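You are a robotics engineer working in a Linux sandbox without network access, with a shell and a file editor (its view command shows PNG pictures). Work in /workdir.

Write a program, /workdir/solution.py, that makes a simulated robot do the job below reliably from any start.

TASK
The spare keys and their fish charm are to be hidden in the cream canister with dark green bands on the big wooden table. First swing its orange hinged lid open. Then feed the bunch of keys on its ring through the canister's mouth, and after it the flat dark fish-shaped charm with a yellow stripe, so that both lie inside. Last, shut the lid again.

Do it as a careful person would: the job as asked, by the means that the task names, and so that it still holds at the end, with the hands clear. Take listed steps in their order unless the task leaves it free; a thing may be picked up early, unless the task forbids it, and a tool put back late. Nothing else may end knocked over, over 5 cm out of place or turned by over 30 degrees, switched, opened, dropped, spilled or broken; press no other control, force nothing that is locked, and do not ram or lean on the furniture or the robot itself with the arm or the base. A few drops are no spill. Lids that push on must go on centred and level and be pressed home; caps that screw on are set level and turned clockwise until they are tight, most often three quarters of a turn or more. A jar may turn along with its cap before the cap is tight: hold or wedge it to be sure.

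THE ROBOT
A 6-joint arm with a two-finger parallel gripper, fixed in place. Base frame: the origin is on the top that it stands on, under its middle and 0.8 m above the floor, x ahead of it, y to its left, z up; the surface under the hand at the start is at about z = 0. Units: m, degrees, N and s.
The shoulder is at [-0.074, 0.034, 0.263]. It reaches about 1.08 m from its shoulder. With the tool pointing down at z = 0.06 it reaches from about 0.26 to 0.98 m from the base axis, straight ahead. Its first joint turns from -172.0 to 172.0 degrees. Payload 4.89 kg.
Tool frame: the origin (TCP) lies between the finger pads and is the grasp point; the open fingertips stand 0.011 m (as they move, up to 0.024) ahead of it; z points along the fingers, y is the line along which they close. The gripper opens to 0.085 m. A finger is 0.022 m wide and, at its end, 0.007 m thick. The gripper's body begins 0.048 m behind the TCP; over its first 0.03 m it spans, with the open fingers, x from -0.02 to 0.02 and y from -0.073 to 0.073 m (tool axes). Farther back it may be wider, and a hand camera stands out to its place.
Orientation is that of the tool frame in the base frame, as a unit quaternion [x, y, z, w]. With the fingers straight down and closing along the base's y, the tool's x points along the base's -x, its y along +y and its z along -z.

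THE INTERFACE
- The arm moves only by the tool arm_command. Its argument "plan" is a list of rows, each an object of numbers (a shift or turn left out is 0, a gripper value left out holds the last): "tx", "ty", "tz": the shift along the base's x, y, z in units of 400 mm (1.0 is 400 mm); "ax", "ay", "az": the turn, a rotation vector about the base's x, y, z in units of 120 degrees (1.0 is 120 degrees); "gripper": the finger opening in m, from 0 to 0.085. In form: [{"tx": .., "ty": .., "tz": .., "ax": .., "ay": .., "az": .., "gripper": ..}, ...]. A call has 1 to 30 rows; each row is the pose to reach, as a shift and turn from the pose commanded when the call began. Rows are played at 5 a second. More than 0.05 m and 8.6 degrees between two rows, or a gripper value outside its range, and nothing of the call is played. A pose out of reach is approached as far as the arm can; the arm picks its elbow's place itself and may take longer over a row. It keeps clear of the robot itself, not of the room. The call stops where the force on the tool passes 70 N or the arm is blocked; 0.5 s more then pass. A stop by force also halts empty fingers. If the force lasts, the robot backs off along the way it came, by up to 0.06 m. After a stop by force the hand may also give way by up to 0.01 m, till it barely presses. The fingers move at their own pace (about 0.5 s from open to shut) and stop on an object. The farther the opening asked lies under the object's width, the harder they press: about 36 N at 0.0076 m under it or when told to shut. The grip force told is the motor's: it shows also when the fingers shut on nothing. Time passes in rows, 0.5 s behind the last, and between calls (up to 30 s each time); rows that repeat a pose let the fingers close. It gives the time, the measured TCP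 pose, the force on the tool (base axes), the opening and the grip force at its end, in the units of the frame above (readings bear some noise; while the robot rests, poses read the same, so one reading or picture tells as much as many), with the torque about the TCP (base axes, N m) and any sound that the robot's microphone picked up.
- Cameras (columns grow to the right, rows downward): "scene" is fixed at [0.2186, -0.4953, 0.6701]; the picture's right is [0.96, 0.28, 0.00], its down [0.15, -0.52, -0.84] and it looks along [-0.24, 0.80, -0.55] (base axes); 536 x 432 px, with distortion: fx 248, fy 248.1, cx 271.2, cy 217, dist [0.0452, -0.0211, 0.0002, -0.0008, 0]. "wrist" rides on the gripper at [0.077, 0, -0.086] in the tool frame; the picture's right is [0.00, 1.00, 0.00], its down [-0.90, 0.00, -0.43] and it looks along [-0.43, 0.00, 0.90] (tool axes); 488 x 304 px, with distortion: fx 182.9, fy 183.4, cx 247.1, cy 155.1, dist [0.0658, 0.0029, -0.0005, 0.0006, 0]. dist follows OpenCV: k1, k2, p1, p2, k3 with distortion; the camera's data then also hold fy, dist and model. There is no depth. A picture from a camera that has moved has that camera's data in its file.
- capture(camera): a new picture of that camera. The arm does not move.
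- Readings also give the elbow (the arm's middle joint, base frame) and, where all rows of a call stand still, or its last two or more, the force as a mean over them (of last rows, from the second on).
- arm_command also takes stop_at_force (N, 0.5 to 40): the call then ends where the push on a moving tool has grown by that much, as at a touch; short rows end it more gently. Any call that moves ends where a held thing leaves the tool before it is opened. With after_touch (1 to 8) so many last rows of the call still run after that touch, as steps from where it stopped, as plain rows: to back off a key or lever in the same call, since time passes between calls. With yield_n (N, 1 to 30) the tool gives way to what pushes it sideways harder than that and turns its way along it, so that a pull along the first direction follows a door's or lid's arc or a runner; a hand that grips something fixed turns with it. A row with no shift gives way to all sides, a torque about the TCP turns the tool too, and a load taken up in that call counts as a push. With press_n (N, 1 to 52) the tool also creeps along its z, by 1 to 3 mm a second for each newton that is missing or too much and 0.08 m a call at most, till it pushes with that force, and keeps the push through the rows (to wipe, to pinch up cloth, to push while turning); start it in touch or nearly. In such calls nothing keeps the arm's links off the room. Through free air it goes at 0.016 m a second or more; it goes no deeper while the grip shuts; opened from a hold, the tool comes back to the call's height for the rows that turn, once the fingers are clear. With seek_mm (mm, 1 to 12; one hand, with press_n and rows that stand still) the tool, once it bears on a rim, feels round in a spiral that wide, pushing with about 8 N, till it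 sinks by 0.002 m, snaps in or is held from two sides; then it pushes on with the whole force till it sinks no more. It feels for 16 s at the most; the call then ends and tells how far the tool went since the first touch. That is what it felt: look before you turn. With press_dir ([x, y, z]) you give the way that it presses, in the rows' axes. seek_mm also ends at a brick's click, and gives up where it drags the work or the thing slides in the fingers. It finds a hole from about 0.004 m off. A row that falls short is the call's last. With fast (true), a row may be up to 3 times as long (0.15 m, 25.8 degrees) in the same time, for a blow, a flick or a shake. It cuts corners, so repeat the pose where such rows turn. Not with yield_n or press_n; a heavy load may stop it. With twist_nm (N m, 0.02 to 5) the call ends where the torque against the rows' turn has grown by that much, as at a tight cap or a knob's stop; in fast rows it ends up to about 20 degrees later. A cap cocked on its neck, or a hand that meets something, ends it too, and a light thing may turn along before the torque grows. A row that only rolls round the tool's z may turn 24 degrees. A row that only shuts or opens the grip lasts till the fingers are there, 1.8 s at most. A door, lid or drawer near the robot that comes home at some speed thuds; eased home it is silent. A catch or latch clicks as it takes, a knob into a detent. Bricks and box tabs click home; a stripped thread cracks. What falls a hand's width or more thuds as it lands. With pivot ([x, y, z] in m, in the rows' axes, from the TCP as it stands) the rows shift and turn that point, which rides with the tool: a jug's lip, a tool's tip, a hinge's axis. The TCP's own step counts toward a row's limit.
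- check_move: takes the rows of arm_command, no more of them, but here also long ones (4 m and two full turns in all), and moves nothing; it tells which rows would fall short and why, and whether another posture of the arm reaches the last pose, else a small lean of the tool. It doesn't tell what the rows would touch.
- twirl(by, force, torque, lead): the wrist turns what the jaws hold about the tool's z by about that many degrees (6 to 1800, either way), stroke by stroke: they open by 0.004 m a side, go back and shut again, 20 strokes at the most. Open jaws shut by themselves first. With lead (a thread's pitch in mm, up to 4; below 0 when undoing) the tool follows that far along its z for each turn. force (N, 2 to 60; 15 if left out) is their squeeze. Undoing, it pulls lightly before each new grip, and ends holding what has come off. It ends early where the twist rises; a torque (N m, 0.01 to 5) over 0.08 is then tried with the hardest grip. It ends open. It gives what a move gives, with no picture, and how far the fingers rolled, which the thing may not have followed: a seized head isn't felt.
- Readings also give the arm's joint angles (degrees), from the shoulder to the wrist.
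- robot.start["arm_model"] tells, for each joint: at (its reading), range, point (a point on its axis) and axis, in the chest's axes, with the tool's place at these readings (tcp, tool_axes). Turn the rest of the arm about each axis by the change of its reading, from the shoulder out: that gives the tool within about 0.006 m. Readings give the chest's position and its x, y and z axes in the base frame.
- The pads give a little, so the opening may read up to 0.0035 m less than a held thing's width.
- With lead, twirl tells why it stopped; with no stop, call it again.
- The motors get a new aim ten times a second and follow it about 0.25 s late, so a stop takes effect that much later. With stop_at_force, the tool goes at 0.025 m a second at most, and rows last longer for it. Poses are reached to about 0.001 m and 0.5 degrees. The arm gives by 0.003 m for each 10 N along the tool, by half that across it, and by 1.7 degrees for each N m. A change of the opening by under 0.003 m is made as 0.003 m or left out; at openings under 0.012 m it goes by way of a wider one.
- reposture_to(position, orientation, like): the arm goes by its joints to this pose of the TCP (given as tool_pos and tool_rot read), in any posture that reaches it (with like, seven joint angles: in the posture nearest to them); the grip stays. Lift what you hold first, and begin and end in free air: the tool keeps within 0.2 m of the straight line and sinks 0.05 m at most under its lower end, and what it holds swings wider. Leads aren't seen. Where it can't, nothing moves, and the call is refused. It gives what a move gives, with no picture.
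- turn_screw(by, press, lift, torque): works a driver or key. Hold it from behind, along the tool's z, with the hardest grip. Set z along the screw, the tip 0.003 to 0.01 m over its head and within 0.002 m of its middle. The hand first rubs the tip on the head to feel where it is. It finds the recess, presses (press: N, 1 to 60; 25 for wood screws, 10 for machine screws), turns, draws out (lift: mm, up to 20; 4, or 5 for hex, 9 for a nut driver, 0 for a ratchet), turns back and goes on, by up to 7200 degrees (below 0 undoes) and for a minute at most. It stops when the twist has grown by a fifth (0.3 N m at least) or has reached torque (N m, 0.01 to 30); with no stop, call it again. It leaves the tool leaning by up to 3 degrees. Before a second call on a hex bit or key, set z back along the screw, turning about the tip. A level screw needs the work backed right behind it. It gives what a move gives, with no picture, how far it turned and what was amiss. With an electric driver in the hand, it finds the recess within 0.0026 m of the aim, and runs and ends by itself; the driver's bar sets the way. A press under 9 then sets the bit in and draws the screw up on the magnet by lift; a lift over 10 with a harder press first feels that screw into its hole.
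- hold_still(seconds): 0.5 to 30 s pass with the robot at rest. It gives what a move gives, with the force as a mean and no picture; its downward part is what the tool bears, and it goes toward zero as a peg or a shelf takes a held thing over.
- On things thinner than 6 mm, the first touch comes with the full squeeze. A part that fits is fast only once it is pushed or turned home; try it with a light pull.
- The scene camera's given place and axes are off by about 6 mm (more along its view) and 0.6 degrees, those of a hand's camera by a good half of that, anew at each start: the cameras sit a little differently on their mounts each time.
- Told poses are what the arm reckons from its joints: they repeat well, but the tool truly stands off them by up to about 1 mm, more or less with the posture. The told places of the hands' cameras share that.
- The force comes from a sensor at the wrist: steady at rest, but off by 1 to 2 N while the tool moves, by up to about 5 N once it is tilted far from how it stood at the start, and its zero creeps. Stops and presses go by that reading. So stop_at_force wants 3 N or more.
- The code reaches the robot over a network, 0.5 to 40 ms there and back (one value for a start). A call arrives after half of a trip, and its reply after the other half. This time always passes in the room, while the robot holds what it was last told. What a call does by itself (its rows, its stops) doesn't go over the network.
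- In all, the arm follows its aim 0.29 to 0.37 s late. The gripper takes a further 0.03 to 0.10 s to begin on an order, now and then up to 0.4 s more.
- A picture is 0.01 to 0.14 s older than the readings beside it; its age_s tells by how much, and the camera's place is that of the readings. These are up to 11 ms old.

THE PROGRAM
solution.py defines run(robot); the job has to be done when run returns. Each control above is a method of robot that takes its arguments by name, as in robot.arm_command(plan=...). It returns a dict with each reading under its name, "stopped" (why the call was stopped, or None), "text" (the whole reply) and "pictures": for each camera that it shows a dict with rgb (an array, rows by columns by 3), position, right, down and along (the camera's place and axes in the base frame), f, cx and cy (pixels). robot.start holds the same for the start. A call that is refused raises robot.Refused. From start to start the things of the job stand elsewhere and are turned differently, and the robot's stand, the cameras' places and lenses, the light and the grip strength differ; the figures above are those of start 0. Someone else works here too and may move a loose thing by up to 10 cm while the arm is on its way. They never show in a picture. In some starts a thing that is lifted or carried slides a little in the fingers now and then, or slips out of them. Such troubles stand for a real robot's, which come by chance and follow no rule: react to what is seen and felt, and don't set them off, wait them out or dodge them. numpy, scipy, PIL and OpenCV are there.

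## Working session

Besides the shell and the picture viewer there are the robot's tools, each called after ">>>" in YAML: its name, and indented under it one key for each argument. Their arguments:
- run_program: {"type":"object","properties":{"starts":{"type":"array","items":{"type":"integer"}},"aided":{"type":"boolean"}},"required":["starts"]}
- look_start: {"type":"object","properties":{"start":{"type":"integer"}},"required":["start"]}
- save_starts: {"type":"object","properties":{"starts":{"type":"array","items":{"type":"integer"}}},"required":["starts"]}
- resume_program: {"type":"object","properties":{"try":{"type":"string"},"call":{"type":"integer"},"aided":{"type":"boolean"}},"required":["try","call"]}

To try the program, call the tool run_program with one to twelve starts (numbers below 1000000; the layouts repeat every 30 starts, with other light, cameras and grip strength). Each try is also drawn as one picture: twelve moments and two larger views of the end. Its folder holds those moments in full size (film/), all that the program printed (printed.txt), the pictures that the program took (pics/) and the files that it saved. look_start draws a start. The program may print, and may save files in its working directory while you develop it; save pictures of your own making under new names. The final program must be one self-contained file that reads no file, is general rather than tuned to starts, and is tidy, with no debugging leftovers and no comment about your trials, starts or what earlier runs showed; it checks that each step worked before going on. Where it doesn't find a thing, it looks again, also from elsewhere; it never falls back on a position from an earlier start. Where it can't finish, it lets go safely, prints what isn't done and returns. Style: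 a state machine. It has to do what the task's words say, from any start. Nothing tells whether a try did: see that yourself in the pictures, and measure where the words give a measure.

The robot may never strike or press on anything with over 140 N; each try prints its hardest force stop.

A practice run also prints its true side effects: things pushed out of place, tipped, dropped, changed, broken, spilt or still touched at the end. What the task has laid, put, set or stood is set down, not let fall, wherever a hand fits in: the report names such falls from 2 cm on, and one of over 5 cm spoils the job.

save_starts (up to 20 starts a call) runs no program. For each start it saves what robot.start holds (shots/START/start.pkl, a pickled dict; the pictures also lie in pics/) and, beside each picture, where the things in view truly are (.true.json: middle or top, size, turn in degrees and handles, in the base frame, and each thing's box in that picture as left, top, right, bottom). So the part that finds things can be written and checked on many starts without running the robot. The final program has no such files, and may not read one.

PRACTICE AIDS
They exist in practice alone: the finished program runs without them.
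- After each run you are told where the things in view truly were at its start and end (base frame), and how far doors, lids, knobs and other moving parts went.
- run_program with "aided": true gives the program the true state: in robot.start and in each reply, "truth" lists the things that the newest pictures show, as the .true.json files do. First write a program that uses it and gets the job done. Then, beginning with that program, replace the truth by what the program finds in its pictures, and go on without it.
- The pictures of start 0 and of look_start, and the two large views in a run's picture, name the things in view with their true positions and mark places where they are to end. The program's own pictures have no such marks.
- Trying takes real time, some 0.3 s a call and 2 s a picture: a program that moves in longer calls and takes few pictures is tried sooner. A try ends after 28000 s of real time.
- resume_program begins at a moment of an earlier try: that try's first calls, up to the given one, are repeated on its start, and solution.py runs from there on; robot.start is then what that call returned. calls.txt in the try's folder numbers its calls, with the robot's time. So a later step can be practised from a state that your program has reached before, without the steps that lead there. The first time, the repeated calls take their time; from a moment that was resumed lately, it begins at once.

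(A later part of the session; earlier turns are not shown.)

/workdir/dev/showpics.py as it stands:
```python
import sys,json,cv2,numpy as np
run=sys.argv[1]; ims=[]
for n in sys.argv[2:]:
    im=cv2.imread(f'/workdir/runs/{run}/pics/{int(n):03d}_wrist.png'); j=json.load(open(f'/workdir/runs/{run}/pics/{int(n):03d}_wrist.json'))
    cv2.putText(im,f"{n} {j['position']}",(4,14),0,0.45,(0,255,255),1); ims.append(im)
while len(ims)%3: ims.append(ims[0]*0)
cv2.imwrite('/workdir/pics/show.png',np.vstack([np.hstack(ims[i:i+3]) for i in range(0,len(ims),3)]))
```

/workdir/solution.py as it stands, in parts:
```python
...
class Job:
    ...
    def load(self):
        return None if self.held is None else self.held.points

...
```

```bash
cd /workdir; python3 dev/showpics.py 039_start344 42 55 59 64 68 72; python3 - <<'E'
import cv2,json,numpy as np
ims=[]
for n in (40,42,59,64,68,72):
    f=f'runs/039_start344/pics/{n:03d}_wrist.png'; j=json.load(open(f[:-3]+'json')); im=cv2.imread(f)
    P=np.array([0.494,0.477,0.03]);A=np.array([j['right'],j['down'],j['along']]); q=A@(P-np.array(j['position']))
    c=np.array([j['cx']+j['f']*q[0]/q[2],j['cy']+j['f']*q[1]/q[2]]); r=j['f']*0.1/q[2]; s=400/(2*r)
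    o=cv2.warpAffine(im,np.float32([[s,0,200-s*c[0]],[0,s,200-s*c[1]]]),(400,400),flags=cv2.INTER_CUBIC); cv2.putText(o,str(n),(4,16),0,0.6,(0,0,255),2); ims.append(o)
cv2.imwrite('pics/z.png',np.vstack([np.hstack(ims[:3]),np.hstack(ims[3:])]))
E
sed -n 520,1185p solution.py
```

```text
                    and all(self.room(samples[k::3], can, opening, held).min(initial=1) > least for k in range(3)))

        def is_free(stops, need):
            half = len(stops) // 2 - 1
            limits = [leaving] * half + [need if half else min(leaving, arriving)] + [arriving] * half
            return (all(stop is not None for stop in stops)
                    and all(leg_is_free(stops[k:k + 2], min(need, limit)) for k, limit in enumerate(limits)))

        if self.linkage.allows(ends[1], spare=0.002) and arriving > 0:
            for plain, need in self.ways(*ends, held):
                if is_free(plain, need):
                    detours = self.detours(plain, can, held, table) if table else []
                    stops = next((detour for detour in detours if is_free(detour, 2 * MARGIN)), plain)
                    return self.between(stops, 0.04 if held is None else 0.025)
        raise Setback("there is no free way to the next place")

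    def could_meet(self, postures, can, opening, held):
        """In which postures the robot would be in the canister's way if someone were to shift it."""
        if can is None:
            return np.zeros(len(postures), bool)
        return (self.room(postures, can, opening, held) < 0.1) & (self.lowest(postures, held) < can.height + 0.01)

    def grasp(self, thing, can, grip, tilt, least_room=MARGIN / 2):
        """This pinch with the fingertips on the table, or None if there is no room for it."""
        axes = pointing_down(thing.yaw + grip.yaw, tilt)
        pad = (PAD_END + [0, 0, tip_length(grip.width)]) @ axes.T
        bottom = pad[:, 2].min()
        contact = pad[pad[:, 2] < bottom + thing.shape.edge].mean(0)
        tcp = apply(thing.pose, np.array([[grip.x, grip.y, 0]]))[0] - contact
        pose = frame([tcp[0], tcp[1], -bottom], axes)
        if apply(pose, HAND_BODY)[:, 2].min() < MARGIN:
            return None
        way_down = line(shifted(pose, HOVER * UP), shifted(pose, -0.001 * UP), 0.018)
        room = self.room_along(way_down, can, grip.opening)
        if room < least_room:
            return None
        posture = self.linkage.postures(pose)
        tight = max(0.0, 1 - room / (2.5 * MARGIN))
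        stretched = not self.linkage.allows(posture, spare=0.02)
        hanging = (thing.pose[:3, 3] - pose[:3, 3]) @ axes[:, 2] - tip_length(grip.width)
        return Grasp(grip, tilt, pose, grip.cost + (tilt / (25 * DEG)) ** 2 + 8 * tight ** 2 + 0.5 * stretched
                     + 60 * max(0.0, -hanging - 0.004) + 0.05 * abs(posture[ROLL]))

    def best_grasp(self, thing, can, misses, limit=np.inf):
        """The easiest way to pinch a lying thing, if one costs under `limit`; grips that have missed cost more."""
        choices = [(grip.cost + MISS_COST * misses[grip] + (tilt / 25) ** 2, grip, tilt)
                   for grip in thing.shape.grips for tilt in range(-60, 61, 3) if abs(tilt) >= grip.least_tilt]
        best, least = None, limit
        for bound, grip, tilt in sorted(choices, key=lambda choice: choice[0]):
            if bound > least:
                break
            grasp = self.grasp(thing, can, grip, tilt * DEG)
            if grasp and grasp.cost + MISS_COST * misses[grip] < least:
                best, least = grasp, grasp.cost + MISS_COST * misses[grip]
        return best

    def view(self, spot, height, can, now, points=None, roll=None, held=None):
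        """A tool pose that puts the camera about `height` over `spot`, with `points` in its sight."""
        roll = self.linkage.postures(now)[ROLL] if roll is None else roll
        inward = unit((self.linkage.hub - spot) * [1, 1, 0])
        poses, costs = [], []
        for back, lower in itertools.product((0, 0.05, 0.1, 0.17, 0.25), (0, 0.04)):
            eye = spot + (height - lower) * UP + back * inward
            aim = turn(np.cross(inward, UP), -np.arctan2(back, height - lower))
            for yaw, tilt in itertools.product(np.arange(0, 360, 15), (0, 7, 14, 21)):
                axes = aim @ pointing_down(yaw * DEG, tilt * DEG)
                poses.append(frame(eye - axes @ CAMERA_AT, axes))
                costs.append(12 * back + 15 * lower + abs(tilt - 11) / 25)
        poses = np.array(poses)
        postures = self.linkage.postures(poses)
        costs = np.array(costs) + 0.4 * np.abs(postures[:, ROLL] - roll)
        points = spot[None] if points is None else points
        costs += 12 * (1 - np.array([in_sight(pose, points, can, held) for pose in poses]))
        floor = min(height - 0.13, CLUTTER_HEIGHT)
        for k in np.argsort(costs):
            if (self.linkage.allows(postures[k]) and self.lowest(postures[k], held) > floor
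                    and all(self.room(postures[[k]], can, width, held)[0] > 2 * MARGIN for width in (0.0, WIDE))):
                return poses[k]
        raise Setback("no place to look from")

    def lookout(self, bearing):
        """A high pose near the robot's own base, looking outward along `bearing`."""
        postures = np.array([[bearing - 11 * DEG, reach, 0.325, 14 * DEG, 0, 0]
                             for reach in np.arange(0.29, 0.5, 0.02)])
        return self.linkage.poses(postures[np.argmax(self.room(postures, None, WIDE) > 2.5 * MARGIN)])

    def lid_lift(self, can, end):
        """The poses that pinch the lid's tab by its sides and swing it to `end`: (way in, swing, way out)."""
        angles = np.linspace(can.angle, end, 21)
        choices = itertools.product(range(-30, 31, 10), (0, 4, -4, 8, -8, 16, -16, 24, -24), (1, -1))
        for offset, lean, side in sorted(choices, key=lambda c: (c[0] / 20) ** 2 + (c[1] / 3) ** 2 - 0.35 * c[2]):
            pitch = max(angles.mean() + offset * DEG, 0.0)
            axes = pointing_down(np.pi * (side > 0), side * pitch, lean * DEG)
            depth = 0.007 * np.cos(2 * min(pitch, 45 * DEG)) + 0.01 * abs(np.sin(lean * DEG))
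            on_tab = np.array([HINGE_BACK + LID_RADIUS + 0.003, 0, LID_THICKNESS / 2 - depth])
            on_tip = [side * FINGER_HALF_WIDTH * min(2 - pitch / (45 * DEG), 1), 0, tip_length(TAB_WIDTH)]
            hold = frame(on_tab - axes @ on_tip, axes)
            clear = shifted(hold, -0.045 * axes[:, 2])
            swing = np.array([can.lid_frame(angle) @ hold for angle in angles])
            before, after = can.lid_frame() @ clear, can.lid_frame(end) @ clear
            if self.room_along(np.concatenate([[before], swing, [after]]), can, TAB_OPENING, free_tips=0.04,
                               lid_angles=np.r_[can.angle, angles, end]) > 0.001:
                return before, swing, after
        raise Setback("the lid's tab is out of reach")

    def lid_push(self, can, end):
        """Poses that take the shut fingertips along the lid's arc and so push it to `end`."""
        side = np.sign(can.angle - end)
        angles = np.linspace(can.angle + side * (24 if side < 0 else 17) * DEG, end, 30)
        lids = [can.lid_frame(angle) for angle in angles]
        lid_angles = np.minimum(angles, can.angle) if side > 0 else np.maximum(angles, can.angle)
        across = np.cross(UP, unit((can.foot - self.linkage.hub) * [1, 1, 0]))
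        best = None
        for skew, outward, trail in itertools.product((0, 180, 15, 165, -15, -165), (0, 8, 16, 24, 32), (0, 12)):
            axes = (turn(across, -outward * DEG) @ turn(lids[0][:3, 1], -side * trail * DEG)
                    @ pointing_down(can.yaw + skew * DEG))
            corners = tip_corners(0.0) @ axes.T
            middle = corners.mean(0)
            poses = []
            for lid in lids:
                gap = ((middle - corners) @ (side * lid[:3, 2])).max()
                touch = [PUSH_RADIUS, 0, LID_THICKNESS + gap if side > 0 else -gap]
                poses.append(frame(apply(lid, np.array([touch]))[0] - middle, axes))
            path = np.array([shifted(poses[0], 0.05 * UP)] + poses)
            room = self.room_along(path, can, 0.0, free_tips=0.055, lid_angles=np.r_[can.angle, lid_angles])
            cost = (outward / 16) ** 2 + abs(np.sin(skew * DEG)) + 0.2 * (trail == 0) + 0.3 * (skew > 90)
            if room > 0.002 and (best is None or cost < best[0]):
                best = cost, path
        if best is None:
            raise Setback("the lid is out of reach")
        return best[1]

    def feeding(self, can, held, opening, like=None):
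        """Poses (over the mouth, as deep as the hand fits) that take the held points inside, or None."""
        across = np.cross(UP, unit((can.foot - self.linkage.hub) * [1, 1, 0]))
        choices = [] if like is None else [(-2.0, like[:3, :3])]
        choices += [(0.0, turn(across, -outward * DEG) @ pointing_down(can.yaw + skew * DEG, tilt * DEG))
                    for skew, tilt, outward in itertools.product(range(-120, 121, 20), range(-40, 41, 10), (0, 10))]
        entering = np.concatenate([held, tip_corners(opening), tip_corners(opening) - [0, 0, 0.012]])
        options = []
        for cost, axes in choices:
            middle, radius = cv2.minEnclosingCircle((entering @ axes.T)[:, :2].astype(np.float32) * 1000)
            over = frame([can.x - middle[0] / 1000, can.y - middle[1] / 1000,
                          RIM_HEIGHT + 0.035 - (entering @ axes[2]).min()], axes)
            posture = self.linkage.postures(over)
            if radius / 1000 < MOUTH_RADIUS - 0.002 and self.linkage.allows(posture):
                options.append((cost + 0.15 * radius + 2 * slant(over) + 0.1 * abs(posture[ROLL]), over))
        best = None
        depths = np.arange(0, 0.1, 0.004)
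        for cost, over in sorted(options, key=lambda option: option[0]):
            if best is not None and cost + 30 * 0.085 > best[0]:
                break
            postures = self.linkage.postures(np.array([shifted(over, -depth * UP) for depth in depths]))
            room = self.room(postures, can, opening)
            fits = np.argmin(np.r_[(room > 0.004) & self.linkage.allows(postures), False])
            deep = shifted(over, -depths[max(fits - 1, 0)] * UP)
            height = apply(deep, held)[:, 2].mean()
            cost += 30 * height + 2 * max(0.0, 1 - room[0] / 0.025)
            if height < RIM_HEIGHT - 0.015 and (best is None or cost < best[0]):
                best = cost, over, deep
        return best and best[1:]


def in_sight(pose, points, can, held):
    """The share of the points that the hand's camera sees, clear of the fingers, their load and the canister."""
    eye = apply(pose, CAMERA_AT[None])[0]
    x, y, z = ((points - eye) @ pose[:3, :3]).T
    depth, down = -0.43 * x + 0.903 * z, -0.903 * x - 0.43 * z
    seen = (np.abs(y) < 1.1 * depth) & (down > -0.72 * depth) & (down < 0.11 * depth)
    if held is not None:
        seen &= (np.abs(y) > 0.27 * depth) | (down < -0.38 * depth)
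    if can is not None and points[:, 2].max() < RIM_HEIGHT / 2:
        rays = np.linspace(points, eye, 30)
        seen &= can.distance(rays[2:]).min(0) > 0.006
    return seen.mean()


# ------------------------------------------------------------------------------------ pictures

ORANGE, CREAM = range(2)


def ramp(value, start, end):
    return np.clip((value - start) / (end - start), 0, 1)


def paints(rgb):
    """How much each pixel looks like the lid's orange and like the body's cream."""
    red, green, blue = np.moveaxis(rgb + 1, -1, 0)
    hue, saturation = (green - blue) / np.maximum(red - blue, 1), 1 - blue / red
    orange = ramp(np.abs(hue - 0.33), 0.19, 0.08) * ramp(saturation, 0.5, 0.68) * ramp(red, 30, 60)
    cream = ramp(saturation, 0.5, 0.38) * ramp(green / red, 0.72, 0.82) * ramp(green, 40, 80)
    return np.dstack([orange, cream]).astype(np.float32)


class Picture:
    """A camera's picture with its place; `tool` and `opening` are given for the hand's camera."""

    def __init__(self, shot, tool=None, opening=WIDE):
        self.shot, self.tool = shot, tool
        self.axes = np.array([shot["right"], shot["down"], shot["along"]], float)
        self.eye, self.mount_error = np.array(shot["position"], float), np.zeros(3)
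        self.rgb = np.asarray(shot["rgb"], np.float32)
        self.paints = paints(cv2.GaussianBlur(self.rgb, (0, 0), 0.6))
        self.clear = np.ones(self.rgb.shape[:2], np.uint8)
        if tool is not None:
            for finger in finger_sections(opening):
                for near, far in zip(finger[:4], finger[1:5]):
                    self.hide(apply(tool, np.concatenate([near, far])))
            self.clear[int(self.project(apply(tool, np.array([[0.02, 0.0, -0.04]])))[0, 1]):] = 0
            self.clear = cv2.erode(self.clear, np.ones((13, 13), np.uint8))

    def hide(self, points):
        """Leave out the part of the picture that a convex body with these corners covers."""
        cv2.fillConvexPoly(self.clear, cv2.convexHull(self.project(points).round().astype(np.int32)), 0)

    def correct(self, mount_error):
        """Allow for how far the hand's camera sits from its told place (tool axes)."""
        self.eye = np.array(self.shot["position"]) + self.tool[:3, :3] @ mount_error
        self.mount_error = mount_error.copy()
        return self

    def project(self, points):
        """Pixel positions; points behind the camera or far off its axis land outside the picture."""
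        x, y, depth = np.moveaxis((points - self.eye) @ self.axes.T, -1, 0)
        depth = np.maximum(depth, 1e-6)
        x, y = x / depth, y / depth
        k1, k2, p1, p2, k3 = self.shot["dist"]
        square = x * x + y * y
        far_off = np.maximum(1, np.sqrt(square) / 2)
        x, y, square = x / far_off, y / far_off, square / far_off ** 2
        gain = 1 + square * (k1 + square * (k2 + square * k3))
        column = self.shot["cx"] + self.shot["f"] * (x * gain + 2 * p1 * x * y + p2 * (square + 2 * x * x))
        row = self.shot["cy"] + self.shot["fy"] * (y * gain + 2 * p2 * x * y + p1 * (square + 2 * y * y))
        return np.stack([column, row], -1).astype(np.float32)

    def sample(self, points, image=None):
        """The picture's values at a two-dimensional array of points, and which of them it shows."""
        pixels = self.project(points)
        values = cv2.remap(self.rgb if image is None else image, pixels, None, cv2.INTER_LINEAR,
                           borderMode=cv2.BORDER_REPLICATE)
        return values, cv2.remap(self.clear, pixels, None, cv2.INTER_NEAREST) > 0


def level_grid(middle, radius, spacing, yaw=0.0):
    """A square of points round `middle`; columns run along `yaw` and rows to the left of it."""
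    steps = np.arange(-round(radius / spacing), round(radius / spacing) + 1) * spacing
    return middle + steps[None, :, None] * heading(yaw) + steps[:, None, None] * heading(yaw + np.pi / 2)


# ------------------------------------------------------------------------- seeing the canister

def lid_outline():
    """Points round the lid and its tab, and the outward directions there, in the lid's frame."""
    around = heading(np.linspace(15, 345, 44) * DEG)
    points, normals = [[HINGE_BACK, 0, 0] + LID_RADIUS * around], [around]
< truncated lines 257-358 >
...0)[keep]


def snap(pictures, can, turns=(0, 0), mount_slack=0.0):
    """Fit the canister to the pictures' edges: (canister, the camera's mount error, whether it fits well).

    `turns` says by how many degrees its yaw and its lid's angle may well be off.
    """
    slack = np.r_[0.01, 0.01, np.multiply(turns, DEG), [mount_slack] * 3] + 1e-6
    start = np.r_[can.x, can.y, can.yaw, can.angle, pictures[0].mount_error]
    values = start.copy()
    for reach in (9, 6, 4, 3, 2, 2):
        found = [edges(picture.correct(values[4:]), Canister(*values[:4]), reach) for picture in pictures]
        slopes, offsets, clearness = map(np.concatenate, zip(*found))
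        step = np.zeros(7)
        for scale in (reach, reach / 2, reach / 4):
            weighted = slopes.T * clearness / (1 + ((offsets - slopes @ step) / scale) ** 2) ** 2
            step = np.linalg.solve(weighted @ slopes + np.diag(slack ** -2.0),
                                   weighted @ offsets + (start - values) / slack ** 2)
        values += step
    fitting = (clearness * (np.abs(offsets - slopes @ step) < 1)).sum()
    return Canister(*values[:3], max(values[3], 0.0)), values[4:], fitting > max(0.55 * len(offsets), 30)


def best_turn(pictures, can, name, choices, gap, least_gain=0.0):
    """The canister with that choice for its yaw or its lid's angle which the paints bear out best."""
    def score(trial):
        return sum(paint_match(picture, trial, gap)[0].sum() for picture in pictures)

    best = max((replace(can, **{name: choice}) for choice in choices), key=score)
    return best if score(best) >= score(can) + least_gain else can


def best_yaw(pictures, can, gap):
    """As glare can hide the lid's tab, the yaw changes only if the pictures clearly speak for it."""
    return best_turn(pictures, can, "yaw", wrap(can.yaw + np.arange(-180, 180, 2) * DEG), gap, 6.0)


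def measure_shut_canister(pictures, guess):
    """(canister, the camera's mount error) from two pictures taken with the hand turned about, or None."""
    first, second = [search(picture, guess, 0.11, 0.005)[1] for picture in pictures]
    can = replace(first, x=(first.x + second.x) / 2, y=(first.y + second.y) / 2)
    can = snap(pictures, can, mount_slack=0.004)[0]
    can, mount_error, fits = snap(pictures, best_yaw(pictures, can, 0.002), (5, 0), 0.004)
    return (can, mount_error) if fits and np.linalg.norm(mount_error[:2]) < 0.009 else None


def follow_canister(picture, can):
    """The canister, with its lid as it was, wherever this picture shows it nearby; else None."""
    seen, _, fits = snap([picture], search(picture, can, 0.11, 0.006)[1], (1, 1))
    return seen if fits else None


def canister_is_missing(picture, can):
    """Whether the picture shows the canister's place without it."""
    matched, count = paint_match(picture, can, 0.006)
    return count.sum() > 35 and matched.sum() < 0.2 * count.sum()


def survey_canister(picture, can):
    """The canister's place, turn and lid angle from a picture that shows all of it; else None."""
    angles = np.arange(0, 121, 2) * DEG
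    guesses = [replace(can, angle=angle) for angle in (can.angle, *angles[::9])]
    if can.angle > 60 * DEG:        # an open lid stands out so far that a turn spoils the match
        guesses += [replace(can, yaw=can.yaw + change * DEG) for change in (-40, -20, 20, 40)]
    _, seen = max((search(picture, guess, 0.13, 0.007) for guess in guesses), key=lambda item: item[0])
    for gap in (0.005, 0.003):
        seen = best_turn([picture], seen, "angle", angles, gap)
        seen, _, fits = snap([picture], best_yaw([picture], seen, gap), (4, 4))
    return seen if fits else None


# ----------------------------------------------------------------- seeing the keys and the fish

PATTERN_RADIUS = 0.042


def tints(rgb):
    """How grey, dark, blue and yellow each pixel is; the table's wood is none of these."""
    red, green, blue = np.moveaxis(rgb + 4, -1, 0)
    return np.dstack([ramp(blue / red, 0.55, 0.8), 0.7 * ramp(np.maximum(red, blue), 125, 85),
                      1.5 * ramp(blue / red, 1.05, 1.4) * ramp(green / red, 0.85, 1.0),
                      1.5 * ramp(green / red, 0.8, 0.88) * ramp(blue / green, 0.62, 0.48)]).astype(np.float32)


@lru_cache(maxsize=None)
def face_tints(shape, face):
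    """The tints of a face on bare wood, at two pixels a millimetre."""
    half = round(2000 * PATTERN_RADIUS)
    rgb = np.full((2 * half + 1, 2 * half + 1, 3), WOOD, np.float32)
    for colour, corners in shape.faces[face]:
        cv2.fillPoly(rgb, [np.int32(16 * (2 * corners + half))], colour, shift=4)
    return tints(rgb)


def pattern(shape, face, yaw, spacing):
    """The tints of a turned face on a level grid of this spacing."""
    fine = cv2.GaussianBlur(face_tints(shape, face), (0, 0), 1200 * spacing)
    grid = level_grid(np.zeros(3), PATTERN_RADIUS, spacing, -yaw)[..., :2]
    return cv2.remap(fine, np.float32(2000 * (grid + PATTERN_RADIUS)), None, cv2.INTER_LINEAR)


def sample_table(picture, can, grid):
    """The colours on a level grid, and where neither the fingers nor the canister hide it."""
    rgb, shown = picture.sample(grid)
    corner, spacing = grid[0, 0], grid[0, 1, 0] - grid[0, 0, 0]
    for points in (can.foot + np.concatenate([circle(BODY_RADIUS, z, 16) for z in (0, RIM_HEIGHT)]),
                   apply(can.lid_frame(), LID_POINTS)):
        points = points[points[:, 2] < picture.eye[2] - 0.005]
        if len(points):
            rays = points - picture.eye
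            beyond = picture.eye + rays * (corner[2] - picture.eye[2]) / rays[:, 2:]
            hidden = np.zeros(shown.shape, np.uint8)
            cv2.fillConvexPoly(hidden, cv2.convexHull(np.int32((beyond - corner)[:, :2] / spacing)), 1)
            shown &= hidden == 0
    return rgb, shown


def top_view(picture, can, middle, radius, spacing):
    """The tints on a level grid round `middle`; blank where it is hidden."""
    grid = level_grid(middle, radius, spacing)
    rgb, shown = sample_table(picture, can, grid)
    return grid, cv2.GaussianBlur(tints(rgb) * shown[..., None], (0, 0), 0.5)


def best_match(shape, view, faces, yaws, spacing):
    """(likeness, thing) for the place, face and turn that match a top view best."""
    grid, seen = view
    best = (0.0, None)
    for face, yaw in itertools.product(faces, yaws):
        wanted = pattern(shape, face, yaw, spacing)
        wanted -= wanted.mean((0, 1))
        size = len(wanted)
        inner = slice(size // 2, -(size // 2))
        mean, square = [cv2.blur(image, (size, size))[inner, inner] for image in (seen, seen ** 2)]
        spread = np.sqrt(np.maximum(square - mean ** 2, 0).sum(-1) + 0.01) * size
        likeness = cv2.matchTemplate(seen, wanted, cv2.TM_CCORR) / (spread * np.linalg.norm(wanted))
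        _, top, _, (column, row) = cv2.minMaxLoc(likeness)
        if top > best[0]:
            x, y, _ = grid[row + size // 2, column + size // 2]
            best = top, Lying(shape, x, y, yaw, face)
    return best


def find(shape, picture, can, around, radius, faces, least):
    """The thing, if the picture shows it on the table near `around` with at least this likeness."""
    level = (shape.height - 0.002) * UP
    view = top_view(picture, can, around * [1, 1, 0] + level, radius + PATTERN_RADIUS, 0.003)
    likeness, thing = best_match(shape, view, faces, np.arange(0, 360, 15) * DEG, 0.003)
    for spacing, step in ((0.0015, 4), (0.0006, 1)):
        if likeness < 0.6 * least:
            return None
        view = top_view(picture, can, [thing.x, thing.y, 0] + level, PATTERN_RADIUS + 4 * spacing, spacing)
        likeness, thing = best_match(shape, view, [thing.face], thing.yaw + np.arange(-3, 4) * step * DEG, spacing)
    if likeness < least:
        return None
    marked = mark_shift(thing, picture, np.eye(4), 0.015) is not None
    return thing if marked or likeness > 0.78 else None


def mark_shift(thing, picture, motion, radius):
    """How far the thing's coloured mark lies from where it would be after `motion`; None if it does not show."""
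    wanted = pattern(thing.shape, thing.face, thing.yaw, 0.001)[..., thing.shape.mark]
    if not wanted.any():
        return None
    expected = np.average(level_grid(thing.pose[:3, 3], PATTERN_RADIUS, 0.001).reshape(-1, 3), 0, wanted.ravel())
    grid = level_grid(expected, radius, 0.001)
    rgb, shown = picture.sample(apply(motion, grid))
    seen = tints(rgb)[..., thing.shape.mark] * shown
    if seen.sum() < 0.15 * wanted.sum():
        return None
    return np.average(grid.reshape(-1, 3), 0, seen.ravel() ** 2) - expected


def canister_floor(picture, can):
    """The colours on the canister's floor, in its own frame, and where the floor shows."""
    grid = level_grid(can.foot + (FLOOR_HEIGHT + 0.004) * UP, 0.045, 0.0015, can.yaw)
    rgb, shown = picture.sample(grid)
    return rgb, shown & (np.linalg.norm(grid - can.foot, axis=-1) < 0.04)


def has_arrived(shape, floor, earlier_floor):
    """Whether the floor shows the thing's mark, or at least details that it did not show before."""
    def details(rgb, shown):
        level = np.log(rgb[..., 1] + 10)
        return (cv2.GaussianBlur(level, (0, 0), 1) - cv2.GaussianBlur(level, (0, 0), 3)) * shown

    rgb, shown = floor
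    brightened = rgb * 150 / np.percentile(rgb, 90)
    mark = (tints(brightened)[..., shape.mark] * shown).sum()
    now = details(*floor)
    before = np.zeros_like(now) if earlier_floor is None else details(*earlier_floor)
    change = np.sqrt(cv2.matchTemplate(np.pad(before, 3), now, cv2.TM_SQDIFF).min() / shown.sum())
    return mark > 50 or change > 0.085


class TableMap:
    """Where the table round the canister is bare wood. The pictures vote, those from right above a spot most."""
    RADIUS, SPACING = 0.52, 0.004

    def __init__(self, pictures, can, vacated):
        self.grid = level_grid(can.foot, self.RADIUS, self.SPACING)
        votes = np.zeros(self.grid.shape[:2])
        for picture in pictures:
            rgb, shown = sample_table(picture, can, self.grid)
            red, green, blue = np.moveaxis(rgb + 1, -1, 0)
            level = np.log(green)
            wood = ((green / red > 0.62) & (green / red < 0.92) & (blue / green > 0.42) & (blue / green < 0.8)
                    & (np.abs(cv2.GaussianBlur(level, (0, 0), 0.8) - cv2.GaussianBlur(level, (0, 0), 3)) < 0.11))
            steepness = picture.eye[2] / np.linalg.norm(self.grid - picture.eye, axis=-1)
            votes += np.where(wood, 1, -0.7) * (shown & (steepness > 0.5)) * steepness ** 2
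        bare = votes > 0
        for middle, radius in ((can.foot, BODY_RADIUS + 0.03), (vacated, PATTERN_RADIUS + 0.008)):
            bare |= np.linalg.norm((self.grid - middle)[..., :2], axis=-1) < radius
        self.distances = cv2.distanceTransform(np.pad(bare[1:-1, 1:-1], 1).astype(np.uint8), cv2.DIST_L2, 3)

    def room(self, points):
        """How far the bare table reaches round the spots under these points."""
        cells = np.clip(np.round((points - self.grid[0, 0]) / self.SPACING), 0, len(self.grid) - 1).astype(int)
        return self.distances[cells[..., 1], cells[..., 0]] * self.SPACING

    def spots(self, room):
        """Spots with at least this much bare table round them."""
        coarse = self.grid[::6, ::6]
        return coarse[self.room(coarse) > room]

    def hazard(self, places):
        """A measure of the harm that a load could come to if it fell on the way through these places."""
        points = np.linspace(places[..., :-1, :], places[..., 1:, :], 10)
        bouncing_off = np.exp(-self.room(points) / (0.25 * points[..., 2])).mean(0)
        return ((bouncing_off + 0.05) * np.linalg.norm(np.diff(places, axis=-2), axis=-1)).sum(-1)


# ------------------------------------------------------------------------------------- the arm

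SHIFT_UNIT, TURN_UNIT, ROWS_PER_CALL = 0.4, 120 * DEG, 20
TOUCH_FORCE, WARY_FORCE = 4.0, 7.0
HELD_BACK = 0.0035          # a miss of this size, with no force on the tool, means that a link touches something


class Arm:
    """The robot's controls in terms of tool poses."""

    def __init__(self, robot):
        self.robot = robot
        self.note(robot.start)
        self.aim = self.pose

    def note(self, reply):
        self.pose = frame(reply["tool_pos"], Rotation.from_quat(reply["tool_rot"]).as_matrix())
        self.opening = reply["opening"]
        return reply

    def row(self, pose):
        shift = (pose[:3, 3] - self.aim[:3, 3]) / SHIFT_UNIT
        twist = Rotation.from_matrix(pose[:3, :3] @ self.aim[:3, :3].T).as_rotvec() / TURN_UNIT
        return dict(zip(("tx", "ty", "tz", "ax", "ay", "az"), map(float, (*shift, *twist))))

    def command(self, poses, fingers, **options):
        """One call through the poses; tells why it was stopped, if it was."""
        try:
            reply = self.robot.arm_command(plan=[{**self.row(pose), **fingers} for pose in poses], **options)
        except self.robot.Refused as refusal:
            raise Setback(f"a move was refused: {refusal}") from None
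        self.note(reply)
        self.aim = self.pose if reply["stopped"] else poses[-1]
        return reply["stopped"]

    def follow(self, poses, opening=None, touch=None):
        """Go through the poses. With `touch` (N), stop at a touch and tell whether there was one."""
        fingers = {} if opening is None else {"gripper": float(opening)}
        options = {} if touch is None else {"stop_at_force": touch}
        for part in np.array_split(poses, -(-len(poses) // ROWS_PER_CALL)):
            way_back = [*part[-2::-1], self.aim]
            stopped = self.command(part, fingers, **options)
            if stopped and touch:
                return True
            if stopped:
                raise Setback(f"a move was stopped: {stopped}")
            if np.linalg.norm(self.pose[:3, 3] - self.aim[:3, 3]) > HELD_BACK:
                self.command(way_back, {})
                self.aim = self.pose
                raise Setback("something holds the arm back")
        return False

    def go(self, goal, step=0.02, **options):
        return self.follow(line(self.aim, goal, step), **options)

    def retrace(self, poses):
        """Go back a little along poses that the tool has been following."""
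        here = np.abs(poses - self.pose).max((1, 2)).argmin()
        for pose in poses[max(here - 2, 0):max(here, 1)][::-1]:
            self.go(pose)

    def rise(self, height):
        self.go(shifted(self.aim, height * UP))

    def set_fingers(self, opening):
        self.command([self.aim] * 2, {"gripper": float(opening)})

    def photograph(self):
        reply = self.robot.capture(camera="wrist")
        return Picture(reply["pictures"]["wrist"], self.pose, self.opening)


# ------------------------------------------------------------------------------------- the job

class State(Enum):
    FIND_CANISTER = auto()
```

```bash
cd /workdir; cat src/70_job.py
```

```text
# ------------------------------------------------------------------------------------- the job

class State(Enum):
    FIND_CANISTER = auto()
    MEASURE_CANISTER = auto()
    CHECK_CANISTER = auto()
    FIND_THING = auto()
    LIFT_LID = auto()
    PUSH_LID_OPEN = auto()
    PICK = auto()
    SET_ASIDE = auto()
    FEED = auto()
    CHECK_INSIDE = auto()
    SHUT_LID = auto()
    DONE = auto()


MOST_VISITS = 18            # of any one state
AWKWARD = 2.4               # the cost from which a grasp is worth making room for
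TAB_SWING, SHUT_ENOUGH = 60 * DEG, 5 * DEG
RELEASE = 0.009             # how much the fingers open to let go
NUDGES = (0, 0.007, -0.007)     # shifts of the aim at the mouth, one for each try with the same hold
SURVEY = [(-0.2, 0), (0.16, 0), (-0.36, 0), (0, -0.16), (0, 0.16), (-0.22, -0.18), (-0.22, 0.18), (0.25, -0.12),
          (0.25, 0.12)]     # places to look at, (beyond, to the left of) the canister as the robot sees it


@dataclass(frozen=True, eq=False)
class Held:
    thing: Lying            # as it lay when it was pinched
    pose: np.ndarray        # of the tool at that moment
    width: float

    @property
    def points(self):
        """The thing's outline in the tool frame."""
        return apply(np.linalg.inv(self.pose) @ self.thing.pose, self.thing.shape.outline)

    def slid(self, shift):
        return replace(self, thing=replace(self.thing, x=self.thing.x + shift[0], y=self.thing.y + shift[1]))


class Job:
    """Each state does one step and notes what came of it; `decide` picks the next from these notes."""

    def __init__(self, robot):
        self.arm = Arm(robot)
        self.planner = Planner(robot.start)
        shots = robot.start["pictures"]
        self.start_pictures = [Picture(shots["wrist"], self.arm.pose, self.arm.opening), Picture(shots["scene"])]
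        self.pictures = []          # taken since anything was last moved
        self.mount_error = np.zeros(3)
        self.bearings = []          # along which the canister is still to be looked for
        self.survey = itertools.cycle(SURVEY)
        self.can = None
        self.measured = False
        self.can_checked = True     # False whenever the canister or its lid may have moved
        self.lid_pressed = False
        self.floor = None           # how the canister's floor looked when the last thing had arrived
        self.waiting = [KEYS, FISH]     # not yet seen inside, in their order
        self.target = None          # the thing to be looked for or picked next
        self.lying = {}             # where things have been seen on the table
        self.lost_at = {}           # where things went out of sight
        self.held = None
        self.let_go = False         # something may have arrived in the canister
        self.nudges = []            # those not yet tried with the thing that is held
        self.bad_spots = []         # where the table was not free
        self.misses = Counter()     # tries with each grip that came to nothing
        self.times_set_aside = Counter()
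        self.visits = Counter()
        self.setbacks_in_a_row = Counter()

    def run(self):
        state = State.FIND_CANISTER
        while state is not State.DONE and self.visits[state] < MOST_VISITS:
            self.visits[state] += 1
            try:
                getattr(self, state.name.lower())()
                self.setbacks_in_a_row[state] = 0
            except Setback as setback:
                self.setbacks_in_a_row[state] += 1
                print(f"{state.name}: {setback}")
            state = self.decide()
        self.finish(state)

    def decide(self):
        """The next state. A thing that the open lid would shut off is moved out of the way beforehand."""
        if self.can is None:
            return State.FIND_CANISTER
        if not self.measured:
            return State.MEASURE_CANISTER
        if not self.can_checked:
            return State.CHECK_CANISTER
        lid_open, lid_shut = self.can.angle > OPEN_ENOUGH, self.can.angle < SHUT_ENOUGH
        if self.held is not None:
            feedable = lid_open and self.held.thing.shape is self.waiting[0] and self.nudges
            return State.FEED if feedable else State.SET_ASIDE
        if self.let_go and lid_open:
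            return State.CHECK_INSIDE
        if not self.waiting:
            return State.DONE if lid_shut and self.lid_pressed else State.SHUT_LID
        if lid_shut and self.setbacks_in_a_row[State.FIND_THING] < 4:
            for self.target in self.waiting:
                if self.target not in self.lying:
                    return State.FIND_THING
                if self.gains_by_shut_lid(AWKWARD):
                    return State.PICK
        if not lid_open:
            return State.LIFT_LID if self.can.angle < 35 * DEG else State.PUSH_LID_OPEN
        self.target = self.waiting[0]
        if self.target not in self.lying:
            return State.FIND_THING
        return State.SHUT_LID if self.gains_by_shut_lid(np.inf) else State.PICK

    def gains_by_shut_lid(self, limit):
        """Whether the open lid makes the target's grasp cost `limit` or more, and the shut lid does not."""
        def cost(angle):
            grasp = self.planner.best_grasp(self.lying[self.target], replace(self.can, angle=angle), self.misses)
            return grasp.cost if grasp else np.inf

        when_open = cost(max(self.can.angle, WIDE_OPEN))
        return when_open >= limit and self.times_set_aside[self.target] < 3 and cost(0.0) < when_open - 1.5

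    # ---- moving and looking

    @property
    def load(self):
        return None if self.held is None else self.held.points

    def travel(self, goal, opening=None, table=None):
        """Go to `goal` by a free way; where the canister could be met, slowly and ready to stop."""
        width = self.arm.opening if opening is None else opening
        route = self.planner.route(self.arm.aim, goal, self.can, width, self.load, table)
        route = np.concatenate([route, route[[-1, -1]]])
        poses = self.planner.linkage.poses(route)
        near = self.planner.could_meet(route, self.can, width, self.load)[1:]
        steps = np.diff(poses[:, :3, 3], axis=0)
        wary = near & (steps[:, 2] < np.maximum(np.hypot(steps[:, 0], steps[:, 1]), 0.005))
        try:
            with self.carrying():
                for leg in np.split(np.arange(len(wary)), np.flatnonzero(np.diff(wary)) + 1):
                    if self.arm.follow(poses[leg + 1], opening, WARY_FORCE if wary[leg[0]] else None):
                        raise Setback("the hand met something on its way")
        except Setback:
            self.can_checked = False
            self.arm.retrace(poses)
            raise

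    def move_over(self, spot, height, points=None, roll=None):
        self.travel(self.planner.view(spot, height, self.can, self.arm.pose, points, roll, self.load))

    def photograph(self):
        picture = self.arm.photograph().correct(self.mount_error)
        if self.held is None:
            self.pictures.append(picture)
        return picture

    def look(self):
        """A new picture, and the canister as it shows there, if it does. It must still be in its place."""
        picture = self.photograph()
        seen = follow_canister(picture, self.can)
        if np.linalg.norm(seen.foot - self.can.foot) > 0.008 if seen else canister_is_missing(picture, self.can):
            self.can, self.can_checked = seen or self.can, False
            raise Setback("the canister is not where it was")
        return picture, seen

    def bearing(self, point):
        """The direction of a point as seen from the arm's first joint."""
        x, y = point[:2] - self.planner.linkage.hub[:2]
        return np.arctan2(y, x)

    def table_views(self, first=None):
        """New pictures, one by one: of the spot `first` and of the next places round the canister."""
        outward = heading(self.bearing(self.can.foot))
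        spots = (self.can.foot + beyond * outward + aside * np.cross(UP, outward)
                 for beyond, aside in itertools.islice(self.survey, 3))
        for spot in itertools.chain([] if first is None else [first], spots):
            self.move_over(spot, 0.32, spot + circle(0.12, count=8))
            yield self.look()[0]

    # ---- the canister

    def find_canister(self):
        """Look where the start's pictures hint at the canister, and after that all round."""
        here = self.bearing(self.arm.pose[:3, 3])
        self.bearings += [self.bearing(can.foot) for can in map(spot_canister, self.start_pictures) if can]
        self.start_pictures = []
        self.bearings = self.bearings or sorted(np.arange(-105, 126, 33) * DEG, key=lambda way: abs(way - here))
        self.travel(self.planner.lookout(self.bearings.pop(0)), WIDE)
        self.can = spot_canister(self.photograph())

    def measure_canister(self):
        """Look at the shut lid from two opposite sides, which also shows how the camera sits."""
        top = self.can.foot + LID_TOP * UP
        roll = np.copysign(np.pi / 2, self.planner.linkage.postures(self.arm.pose)[ROLL])
        found = None
        try:
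            pair = []
            for side in (1, -1):
                self.move_over(top, 0.18, top + circle(0.06, count=12), side * roll)
                pair.append(self.photograph())
            found = measure_shut_canister(pair, self.can)
        finally:
            self.can, self.mount_error = found or (None, self.mount_error)
        if found is None:
            raise Setback("the two views do not show one canister")
        self.measured = True
        for picture in self.pictures:
            picture.correct(self.mount_error)

    def check_canister(self):
        """See where the canister stands and how far its lid is open; in doubt, from another place each time."""
        doubt = self.setbacks_in_a_row[State.CHECK_CANISTER]
        top = self.can.foot + RIM_HEIGHT * UP
        points = np.concatenate([top + circle(0.055, count=8), apply(self.can.lid_frame(), LID_POINTS[::12])])
        height = (0.18 if self.can.angle < 20 * DEG else 0.24) + 0.05 * min(doubt, 2)
        spot = top + 0.04 * (doubt > 1) * heading(2.0 * doubt)
        self.move_over(spot, height, points, np.sin(doubt) if doubt else None)
        picture = self.photograph()
        if self.held is not None:
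            picture.hide(apply(picture.tool, self.load))
        seen = survey_canister(picture, self.can)
        if seen is None:
            raise Setback("the canister does not show clearly")
        if np.linalg.norm(seen.foot - self.can.foot) > 0.015:
            self.can = replace(seen, yaw=self.can.yaw)
            raise Setback("the canister has to be looked at in its new place")
        self.can, self.can_checked = seen, True

    def lift_lid(self):
        """Pinch the tab and swing the lid up until the fingertips fit under it."""
        self.travel(self.planner.lid_lift(self.can, TAB_SWING)[0], TAB_OPENING)
        picture, seen = self.look()
        self.can = expected = replace(self.can, x=seen.x, y=seen.y) if seen else self.can
        if seen and picture.eye[2] > LID_TOP + 0.06:        # from lower down, the lid shows edge-on
            self.can = snap([picture], best_yaw([picture], expected, 0.002), (3, 0))[0]
            if abs(wrap(self.can.yaw - expected.yaw)) > 10 * DEG:
                raise Setback("the tab is not where it was expected")
        before, swing, _ = self.planner.lid_lift(self.can, TAB_SWING)
        if np.abs(before - self.arm.aim)[:3, :3].max() > 0.1:
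            self.travel(before)
        self.can_checked = self.lid_pressed = False
        self.arm.go(before)
        try:
            self.arm.go(swing[0], 0.005, touch=TOUCH_FORCE)
            if np.linalg.norm(self.arm.pose[:3, 3] - swing[0, :3, 3]) > 0.003:
                raise Setback("a finger met the lid")
            self.arm.set_fingers(TAB_WIDTH - 0.003)
            if abs(self.arm.opening - TAB_WIDTH) > 0.002:
                raise Setback("the fingers missed the tab")
            self.arm.follow(swing[1:])
            self.can = replace(self.can, angle=TAB_SWING)
            self.can_checked = abs(self.arm.opening - TAB_WIDTH) < 0.002
        finally:
            self.arm.set_fingers(TAB_OPENING)
            self.arm.go(shifted(self.arm.pose, -0.045 * self.arm.pose[:3, 2]))

    def begin_push(self, end):
        """Bring the shut fingertips next to the lid; gives the rest of the way that pushes it to `end`."""
        path = self.planner.lid_push(self.can, end)
        self.travel(path[0], 0.0)
        self.look()
        self.can_checked = False
        try:
            if self.arm.go(path[1], 0.005, touch=TOUCH_FORCE):
                raise Setback("the fingers came down on the lid")
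            self.look()
        except Setback:
            self.arm.go(path[0])
            raise
        self.can = replace(self.can, angle=end)
        return path[2:]

    def push_lid_open(self):
        """Push the half-open lid on from below, past upright."""
        path = self.begin_push(WIDE_OPEN)
        try:
            self.arm.follow(path, touch=6.0)
        finally:
            self.arm.go(shifted(self.arm.pose, 0.03 * heading(self.can.yaw) + 0.01 * UP))

    def shut_lid(self):
        """Push the lid over from behind, then press it down until it bears on the rim."""
        path = self.begin_push(6 * DEG)
        try:
            if not self.arm.follow(path, touch=8.0):
                touched = self.arm.go(shifted(self.arm.pose, -0.016 * UP), 0.001, touch=5.0)
                gap = apply(self.arm.pose, tip_corners(0.0))[:, 2].min() - LID_TOP
                self.lid_pressed = touched and abs(gap) < 0.004
        finally:
            self.arm.rise(0.03)

    # ---- the keys and the fish

    def faces(self):
        """The faces that the target may show: it can only have turned over by falling."""
        return (0, 1) if self.target in self.lost_at else (0,)

    def find_thing(self):
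        for picture in itertools.chain(self.pictures[::-1], self.table_views(self.lost_at.get(self.target))):
            thing = find(self.target, picture, self.can, self.can.foot, 0.52, self.faces(), 0.5)
            if thing:
                self.lying[self.target] = thing
                return
        self.pictures.clear()
        raise Setback(f"the {self.target.name} cannot be found")

    def locate(self):
        """The target as a new picture shows it near where it was last seen, unless the fingers hide it."""
        picture = self.look()[0]
        last = self.lying.pop(self.target)
        thing = find(self.target, picture, self.can, last.pose[:3, 3], 0.13, self.faces(), 0.6)
        if thing is None and picture.sample(apply(last.pose, self.target.outline)[None])[1].mean() < 0.6:
            thing = last
        if thing is None:
            self.pictures.clear()
            self.lost_at[self.target] = last.pose[:3, 3] * [1, 1, 0]
            raise Setback(f"the {self.target.name} is not where it was")
        self.lying[self.target] = thing
        return thing

    def pick(self):
        """Look at the target from above and again from just over it, then pinch it."""
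        thing = self.lying[self.target]
        spot = thing.pose[:3, 3]
        grasp = self.planner.best_grasp(thing, self.can, self.misses)
        roll = self.planner.linkage.postures(grasp.pose)[ROLL] if grasp else None
        height = 0.22 + 0.03 * (self.setbacks_in_a_row[State.PICK] // 2 % 3)
        self.move_over(spot, height, spot + circle(0.05, count=8), roll)
        thing = self.locate()
        grasp = self.planner.best_grasp(thing, self.can, self.misses)
        if grasp is None:
            raise Setback(f"there is no room to take the {self.target.name}")
        self.misses[grasp.grip] += 1        # taken back once it holds
        self.travel(shifted(grasp.pose, HOVER * UP), grasp.grip.opening)
        seen = self.locate()
        if np.hypot(seen.x - thing.x, seen.y - thing.y) > 0.012 or abs(wrap(seen.yaw - thing.yaw)) > 15 * DEG:
            raise Setback(f"the {self.target.name} did not stay in place")
        for change in (0, -3, 3):
            corrected = self.planner.grasp(seen, self.can, grasp.grip, grasp.tilt + change * DEG, MARGIN / 4)
            if corrected:
                return self.pinch(seen, corrected)
        raise Setback(f"there is no room to take the {self.target.name} this way")

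    def pinch(self, thing, grasp):
        """Feel for the table with the open fingers, shut them just above it and lift."""
        grip = grasp.grip
        growth = (tip_length(grip.width) - tip_length(grip.opening)) * np.cos(grasp.tilt)
        on_table = shifted(grasp.pose, -growth * UP)
        self.arm.go(shifted(on_table, 0.035 * UP))
        try:
            touched = (self.arm.go(shifted(on_table, 0.009 * UP), 0.004, touch=TOUCH_FORCE)
                       or self.arm.go(shifted(on_table, -0.005 * UP), 0.001, touch=TOUCH_FORCE))
            high = self.arm.pose[2, 3] - on_table[2, 3]
            if not touched or high > 0.0028:
                raise Setback("the fingers did not come down on the table")
            self.arm.go(shifted(grasp.pose, (high + 0.0006) * UP))
            self.arm.set_fingers(0.0)
            if not grip.width - 0.004 < self.arm.opening < grip.opening - 0.002:
                raise Setback(f"the fingers missed the {thing.shape.name}")
        except Setback:
            self.pictures.clear()
            self.arm.go(shifted(self.arm.pose, 0.002 * UP), opening=grip.opening)
            self.arm.rise(HOVER)
            raise
        self.misses[grip] -= 1
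        self.held, self.nudges = Held(thing, self.arm.pose, self.arm.opening), list(NUDGES)
        del self.lying[thing.shape]
        with self.carrying():
            self.arm.go(shifted(self.arm.pose, HOVER * UP), 0.01)

    @contextmanager
    def carrying(self):
        """Notice it when the held thing leaves the fingers."""
        try:
            yield
        finally:
            if self.held is not None and self.arm.opening < 0.004:
                shape, self.held = self.held.thing.shape, None
                below = self.lost_at[shape] = self.arm.pose[:3, 3] * [1, 1, 0]
                self.pictures.clear()
                if np.linalg.norm(below - self.can.foot) < 0.1 and self.arm.pose[2, 3] > RIM_HEIGHT / 2:
                    self.let_go, self.can_checked = shape is self.waiting[0], False
                raise Setback(f"the {shape.name} slipped out of the fingers")

    def set_aside(self):
        """Lay the held thing on bare table where the open lid will not be in the way."""
        thing, pose = self.free_place()
        self.travel(shifted(pose, HOVER * UP))
        with self.carrying():
            touched = (self.arm.go(shifted(pose, 0.007 * UP), 0.005, touch=TOUCH_FORCE)
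                       or self.arm.go(shifted(pose, -0.006 * UP), 0.001, touch=TOUCH_FORCE))
            if not touched or self.arm.pose[2, 3] > pose[2, 3] + 0.015:
                self.bad_spots.append(thing.pose[:3, 3])
                self.arm.go(shifted(pose, HOVER * UP))
                raise Setback("the table is not free there")
        self.lying[thing.shape] = thing
        self.times_set_aside[thing.shape] += 1
        self.release()
        self.arm.rise(HOVER)

    def release(self):
        width, self.held = self.held.width, None
        self.pictures.clear()
        self.arm.set_fingers(min(width + RELEASE, WIDE))

    def free_place(self):
        """How the held thing could lie nearby and be easy to take, and the tool's pose to lay it so."""
        held = self.held
        lay = held.thing.pose[:3, 3]
        open_can = replace(self.can, angle=WIDE_OPEN)
        outward = heading(self.bearing(self.can.foot))
        for pictures in itertools.accumulate(([view] for view in self.table_views()), initial=self.pictures):
            spots = [spot for spot in TableMap(pictures, self.can, lay).spots(0.065)
                     if np.linalg.norm(spot - self.can.foot) > 0.15
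                     and all(np.linalg.norm(spot - bad) > 0.06 for bad in self.bad_spots)]
            for spot in sorted(spots, key=lambda spot: np.linalg.norm(spot - lay) + 0.5 * spot @ outward)[:60:3]:
                thing = replace(held.thing, x=spot[0], y=spot[1])
                pose = shifted(held.pose, thing.pose[:3, 3] - lay)
                way_down = line(shifted(pose, HOVER * UP), pose, 0.02)
                if (self.planner.room_along(way_down, self.can, held.width + RELEASE) > 2 * MARGIN
                        and self.planner.best_grasp(thing, open_can, Counter(), AWKWARD / 2)):
                    return thing, pose
        raise Setback("there is no free place on the table")

    def way_in(self, held, like=None):
        """Tool poses over the mouth and deep in it; a hold that does not fit through is given up."""
        poses = self.planner.feeding(self.can, held.points, held.width + RELEASE, like)
        if poses is None:
            self.nudges.clear()
            raise Setback(f"the {held.thing.shape.name} does not fit through the mouth as it is held")
        return poses

    def feed(self):
        """Take the held thing through the mouth as deep as the hand fits, and let go of it there."""
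        held = self.held
        over, _ = self.way_in(held)
        from_table = self.arm.pose[2, 3] < RIM_HEIGHT
        self.travel(over, table=TableMap(self.pictures, self.can, held.thing.pose[:3, 3]) if from_table else None)
        picture, seen = self.look()
        self.can = replace(self.can, x=seen.x, y=seen.y) if seen else self.can
        slide = mark_shift(held.thing, picture, picture.tool @ np.linalg.inv(held.pose), 0.035)
        along = unit(held.pose[:3, 0] * [1, 1, 0])
        held = held.slid(along * ((0.0 if slide is None else slide @ along) + self.nudges.pop(0)))
        over, deep = self.way_in(held, over)
        self.travel(over)
        with self.carrying():
            try:
                self.arm.go(deep, 0.004, touch=3.0)
                if apply(self.arm.pose, held.points)[:, 2].mean() > RIM_HEIGHT - 0.012:
                    raise Setback(f"the {held.thing.shape.name} caught on the rim")
                self.look()
            except Setback:
                self.arm.go(over, 0.01)
                raise
        self.lost_at[held.thing.shape] = self.can.foot
        self.let_go = True
        self.release()
        self.arm.go(over)

    def check_inside(self):
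        """Look through the mouth for the thing that was let go."""
        self.move_over(self.can.foot + RIM_HEIGHT * UP, 0.17)
        picture, seen = self.look()
        floor = canister_floor(picture, seen or self.can)
        self.let_go = False
        if not has_arrived(self.waiting[0], floor, self.floor):
            raise Setback(f"the {self.waiting[0].name} did not arrive")
        self.floor = floor
        self.waiting.pop(0)

    def finish(self, state):
        """Leave the hand empty and clear, and tell what is not done."""
        with suppress(Setback):
            if self.held is not None:
                self.travel(shifted(self.held.pose, HOVER * UP))
                self.arm.go(self.held.pose, 0.004, touch=TOUCH_FORCE)
                self.release()
        with suppress(Setback):
            self.arm.rise(0.03)
        if state is not State.DONE:
            left = [f"the {shape.name} into the canister" for shape in self.waiting]
            print(f"Gave up at {state.name}. Not done: {', '.join(left + ['the lid shut over them'])}.")


def run(robot):
    Job(robot).run()
```

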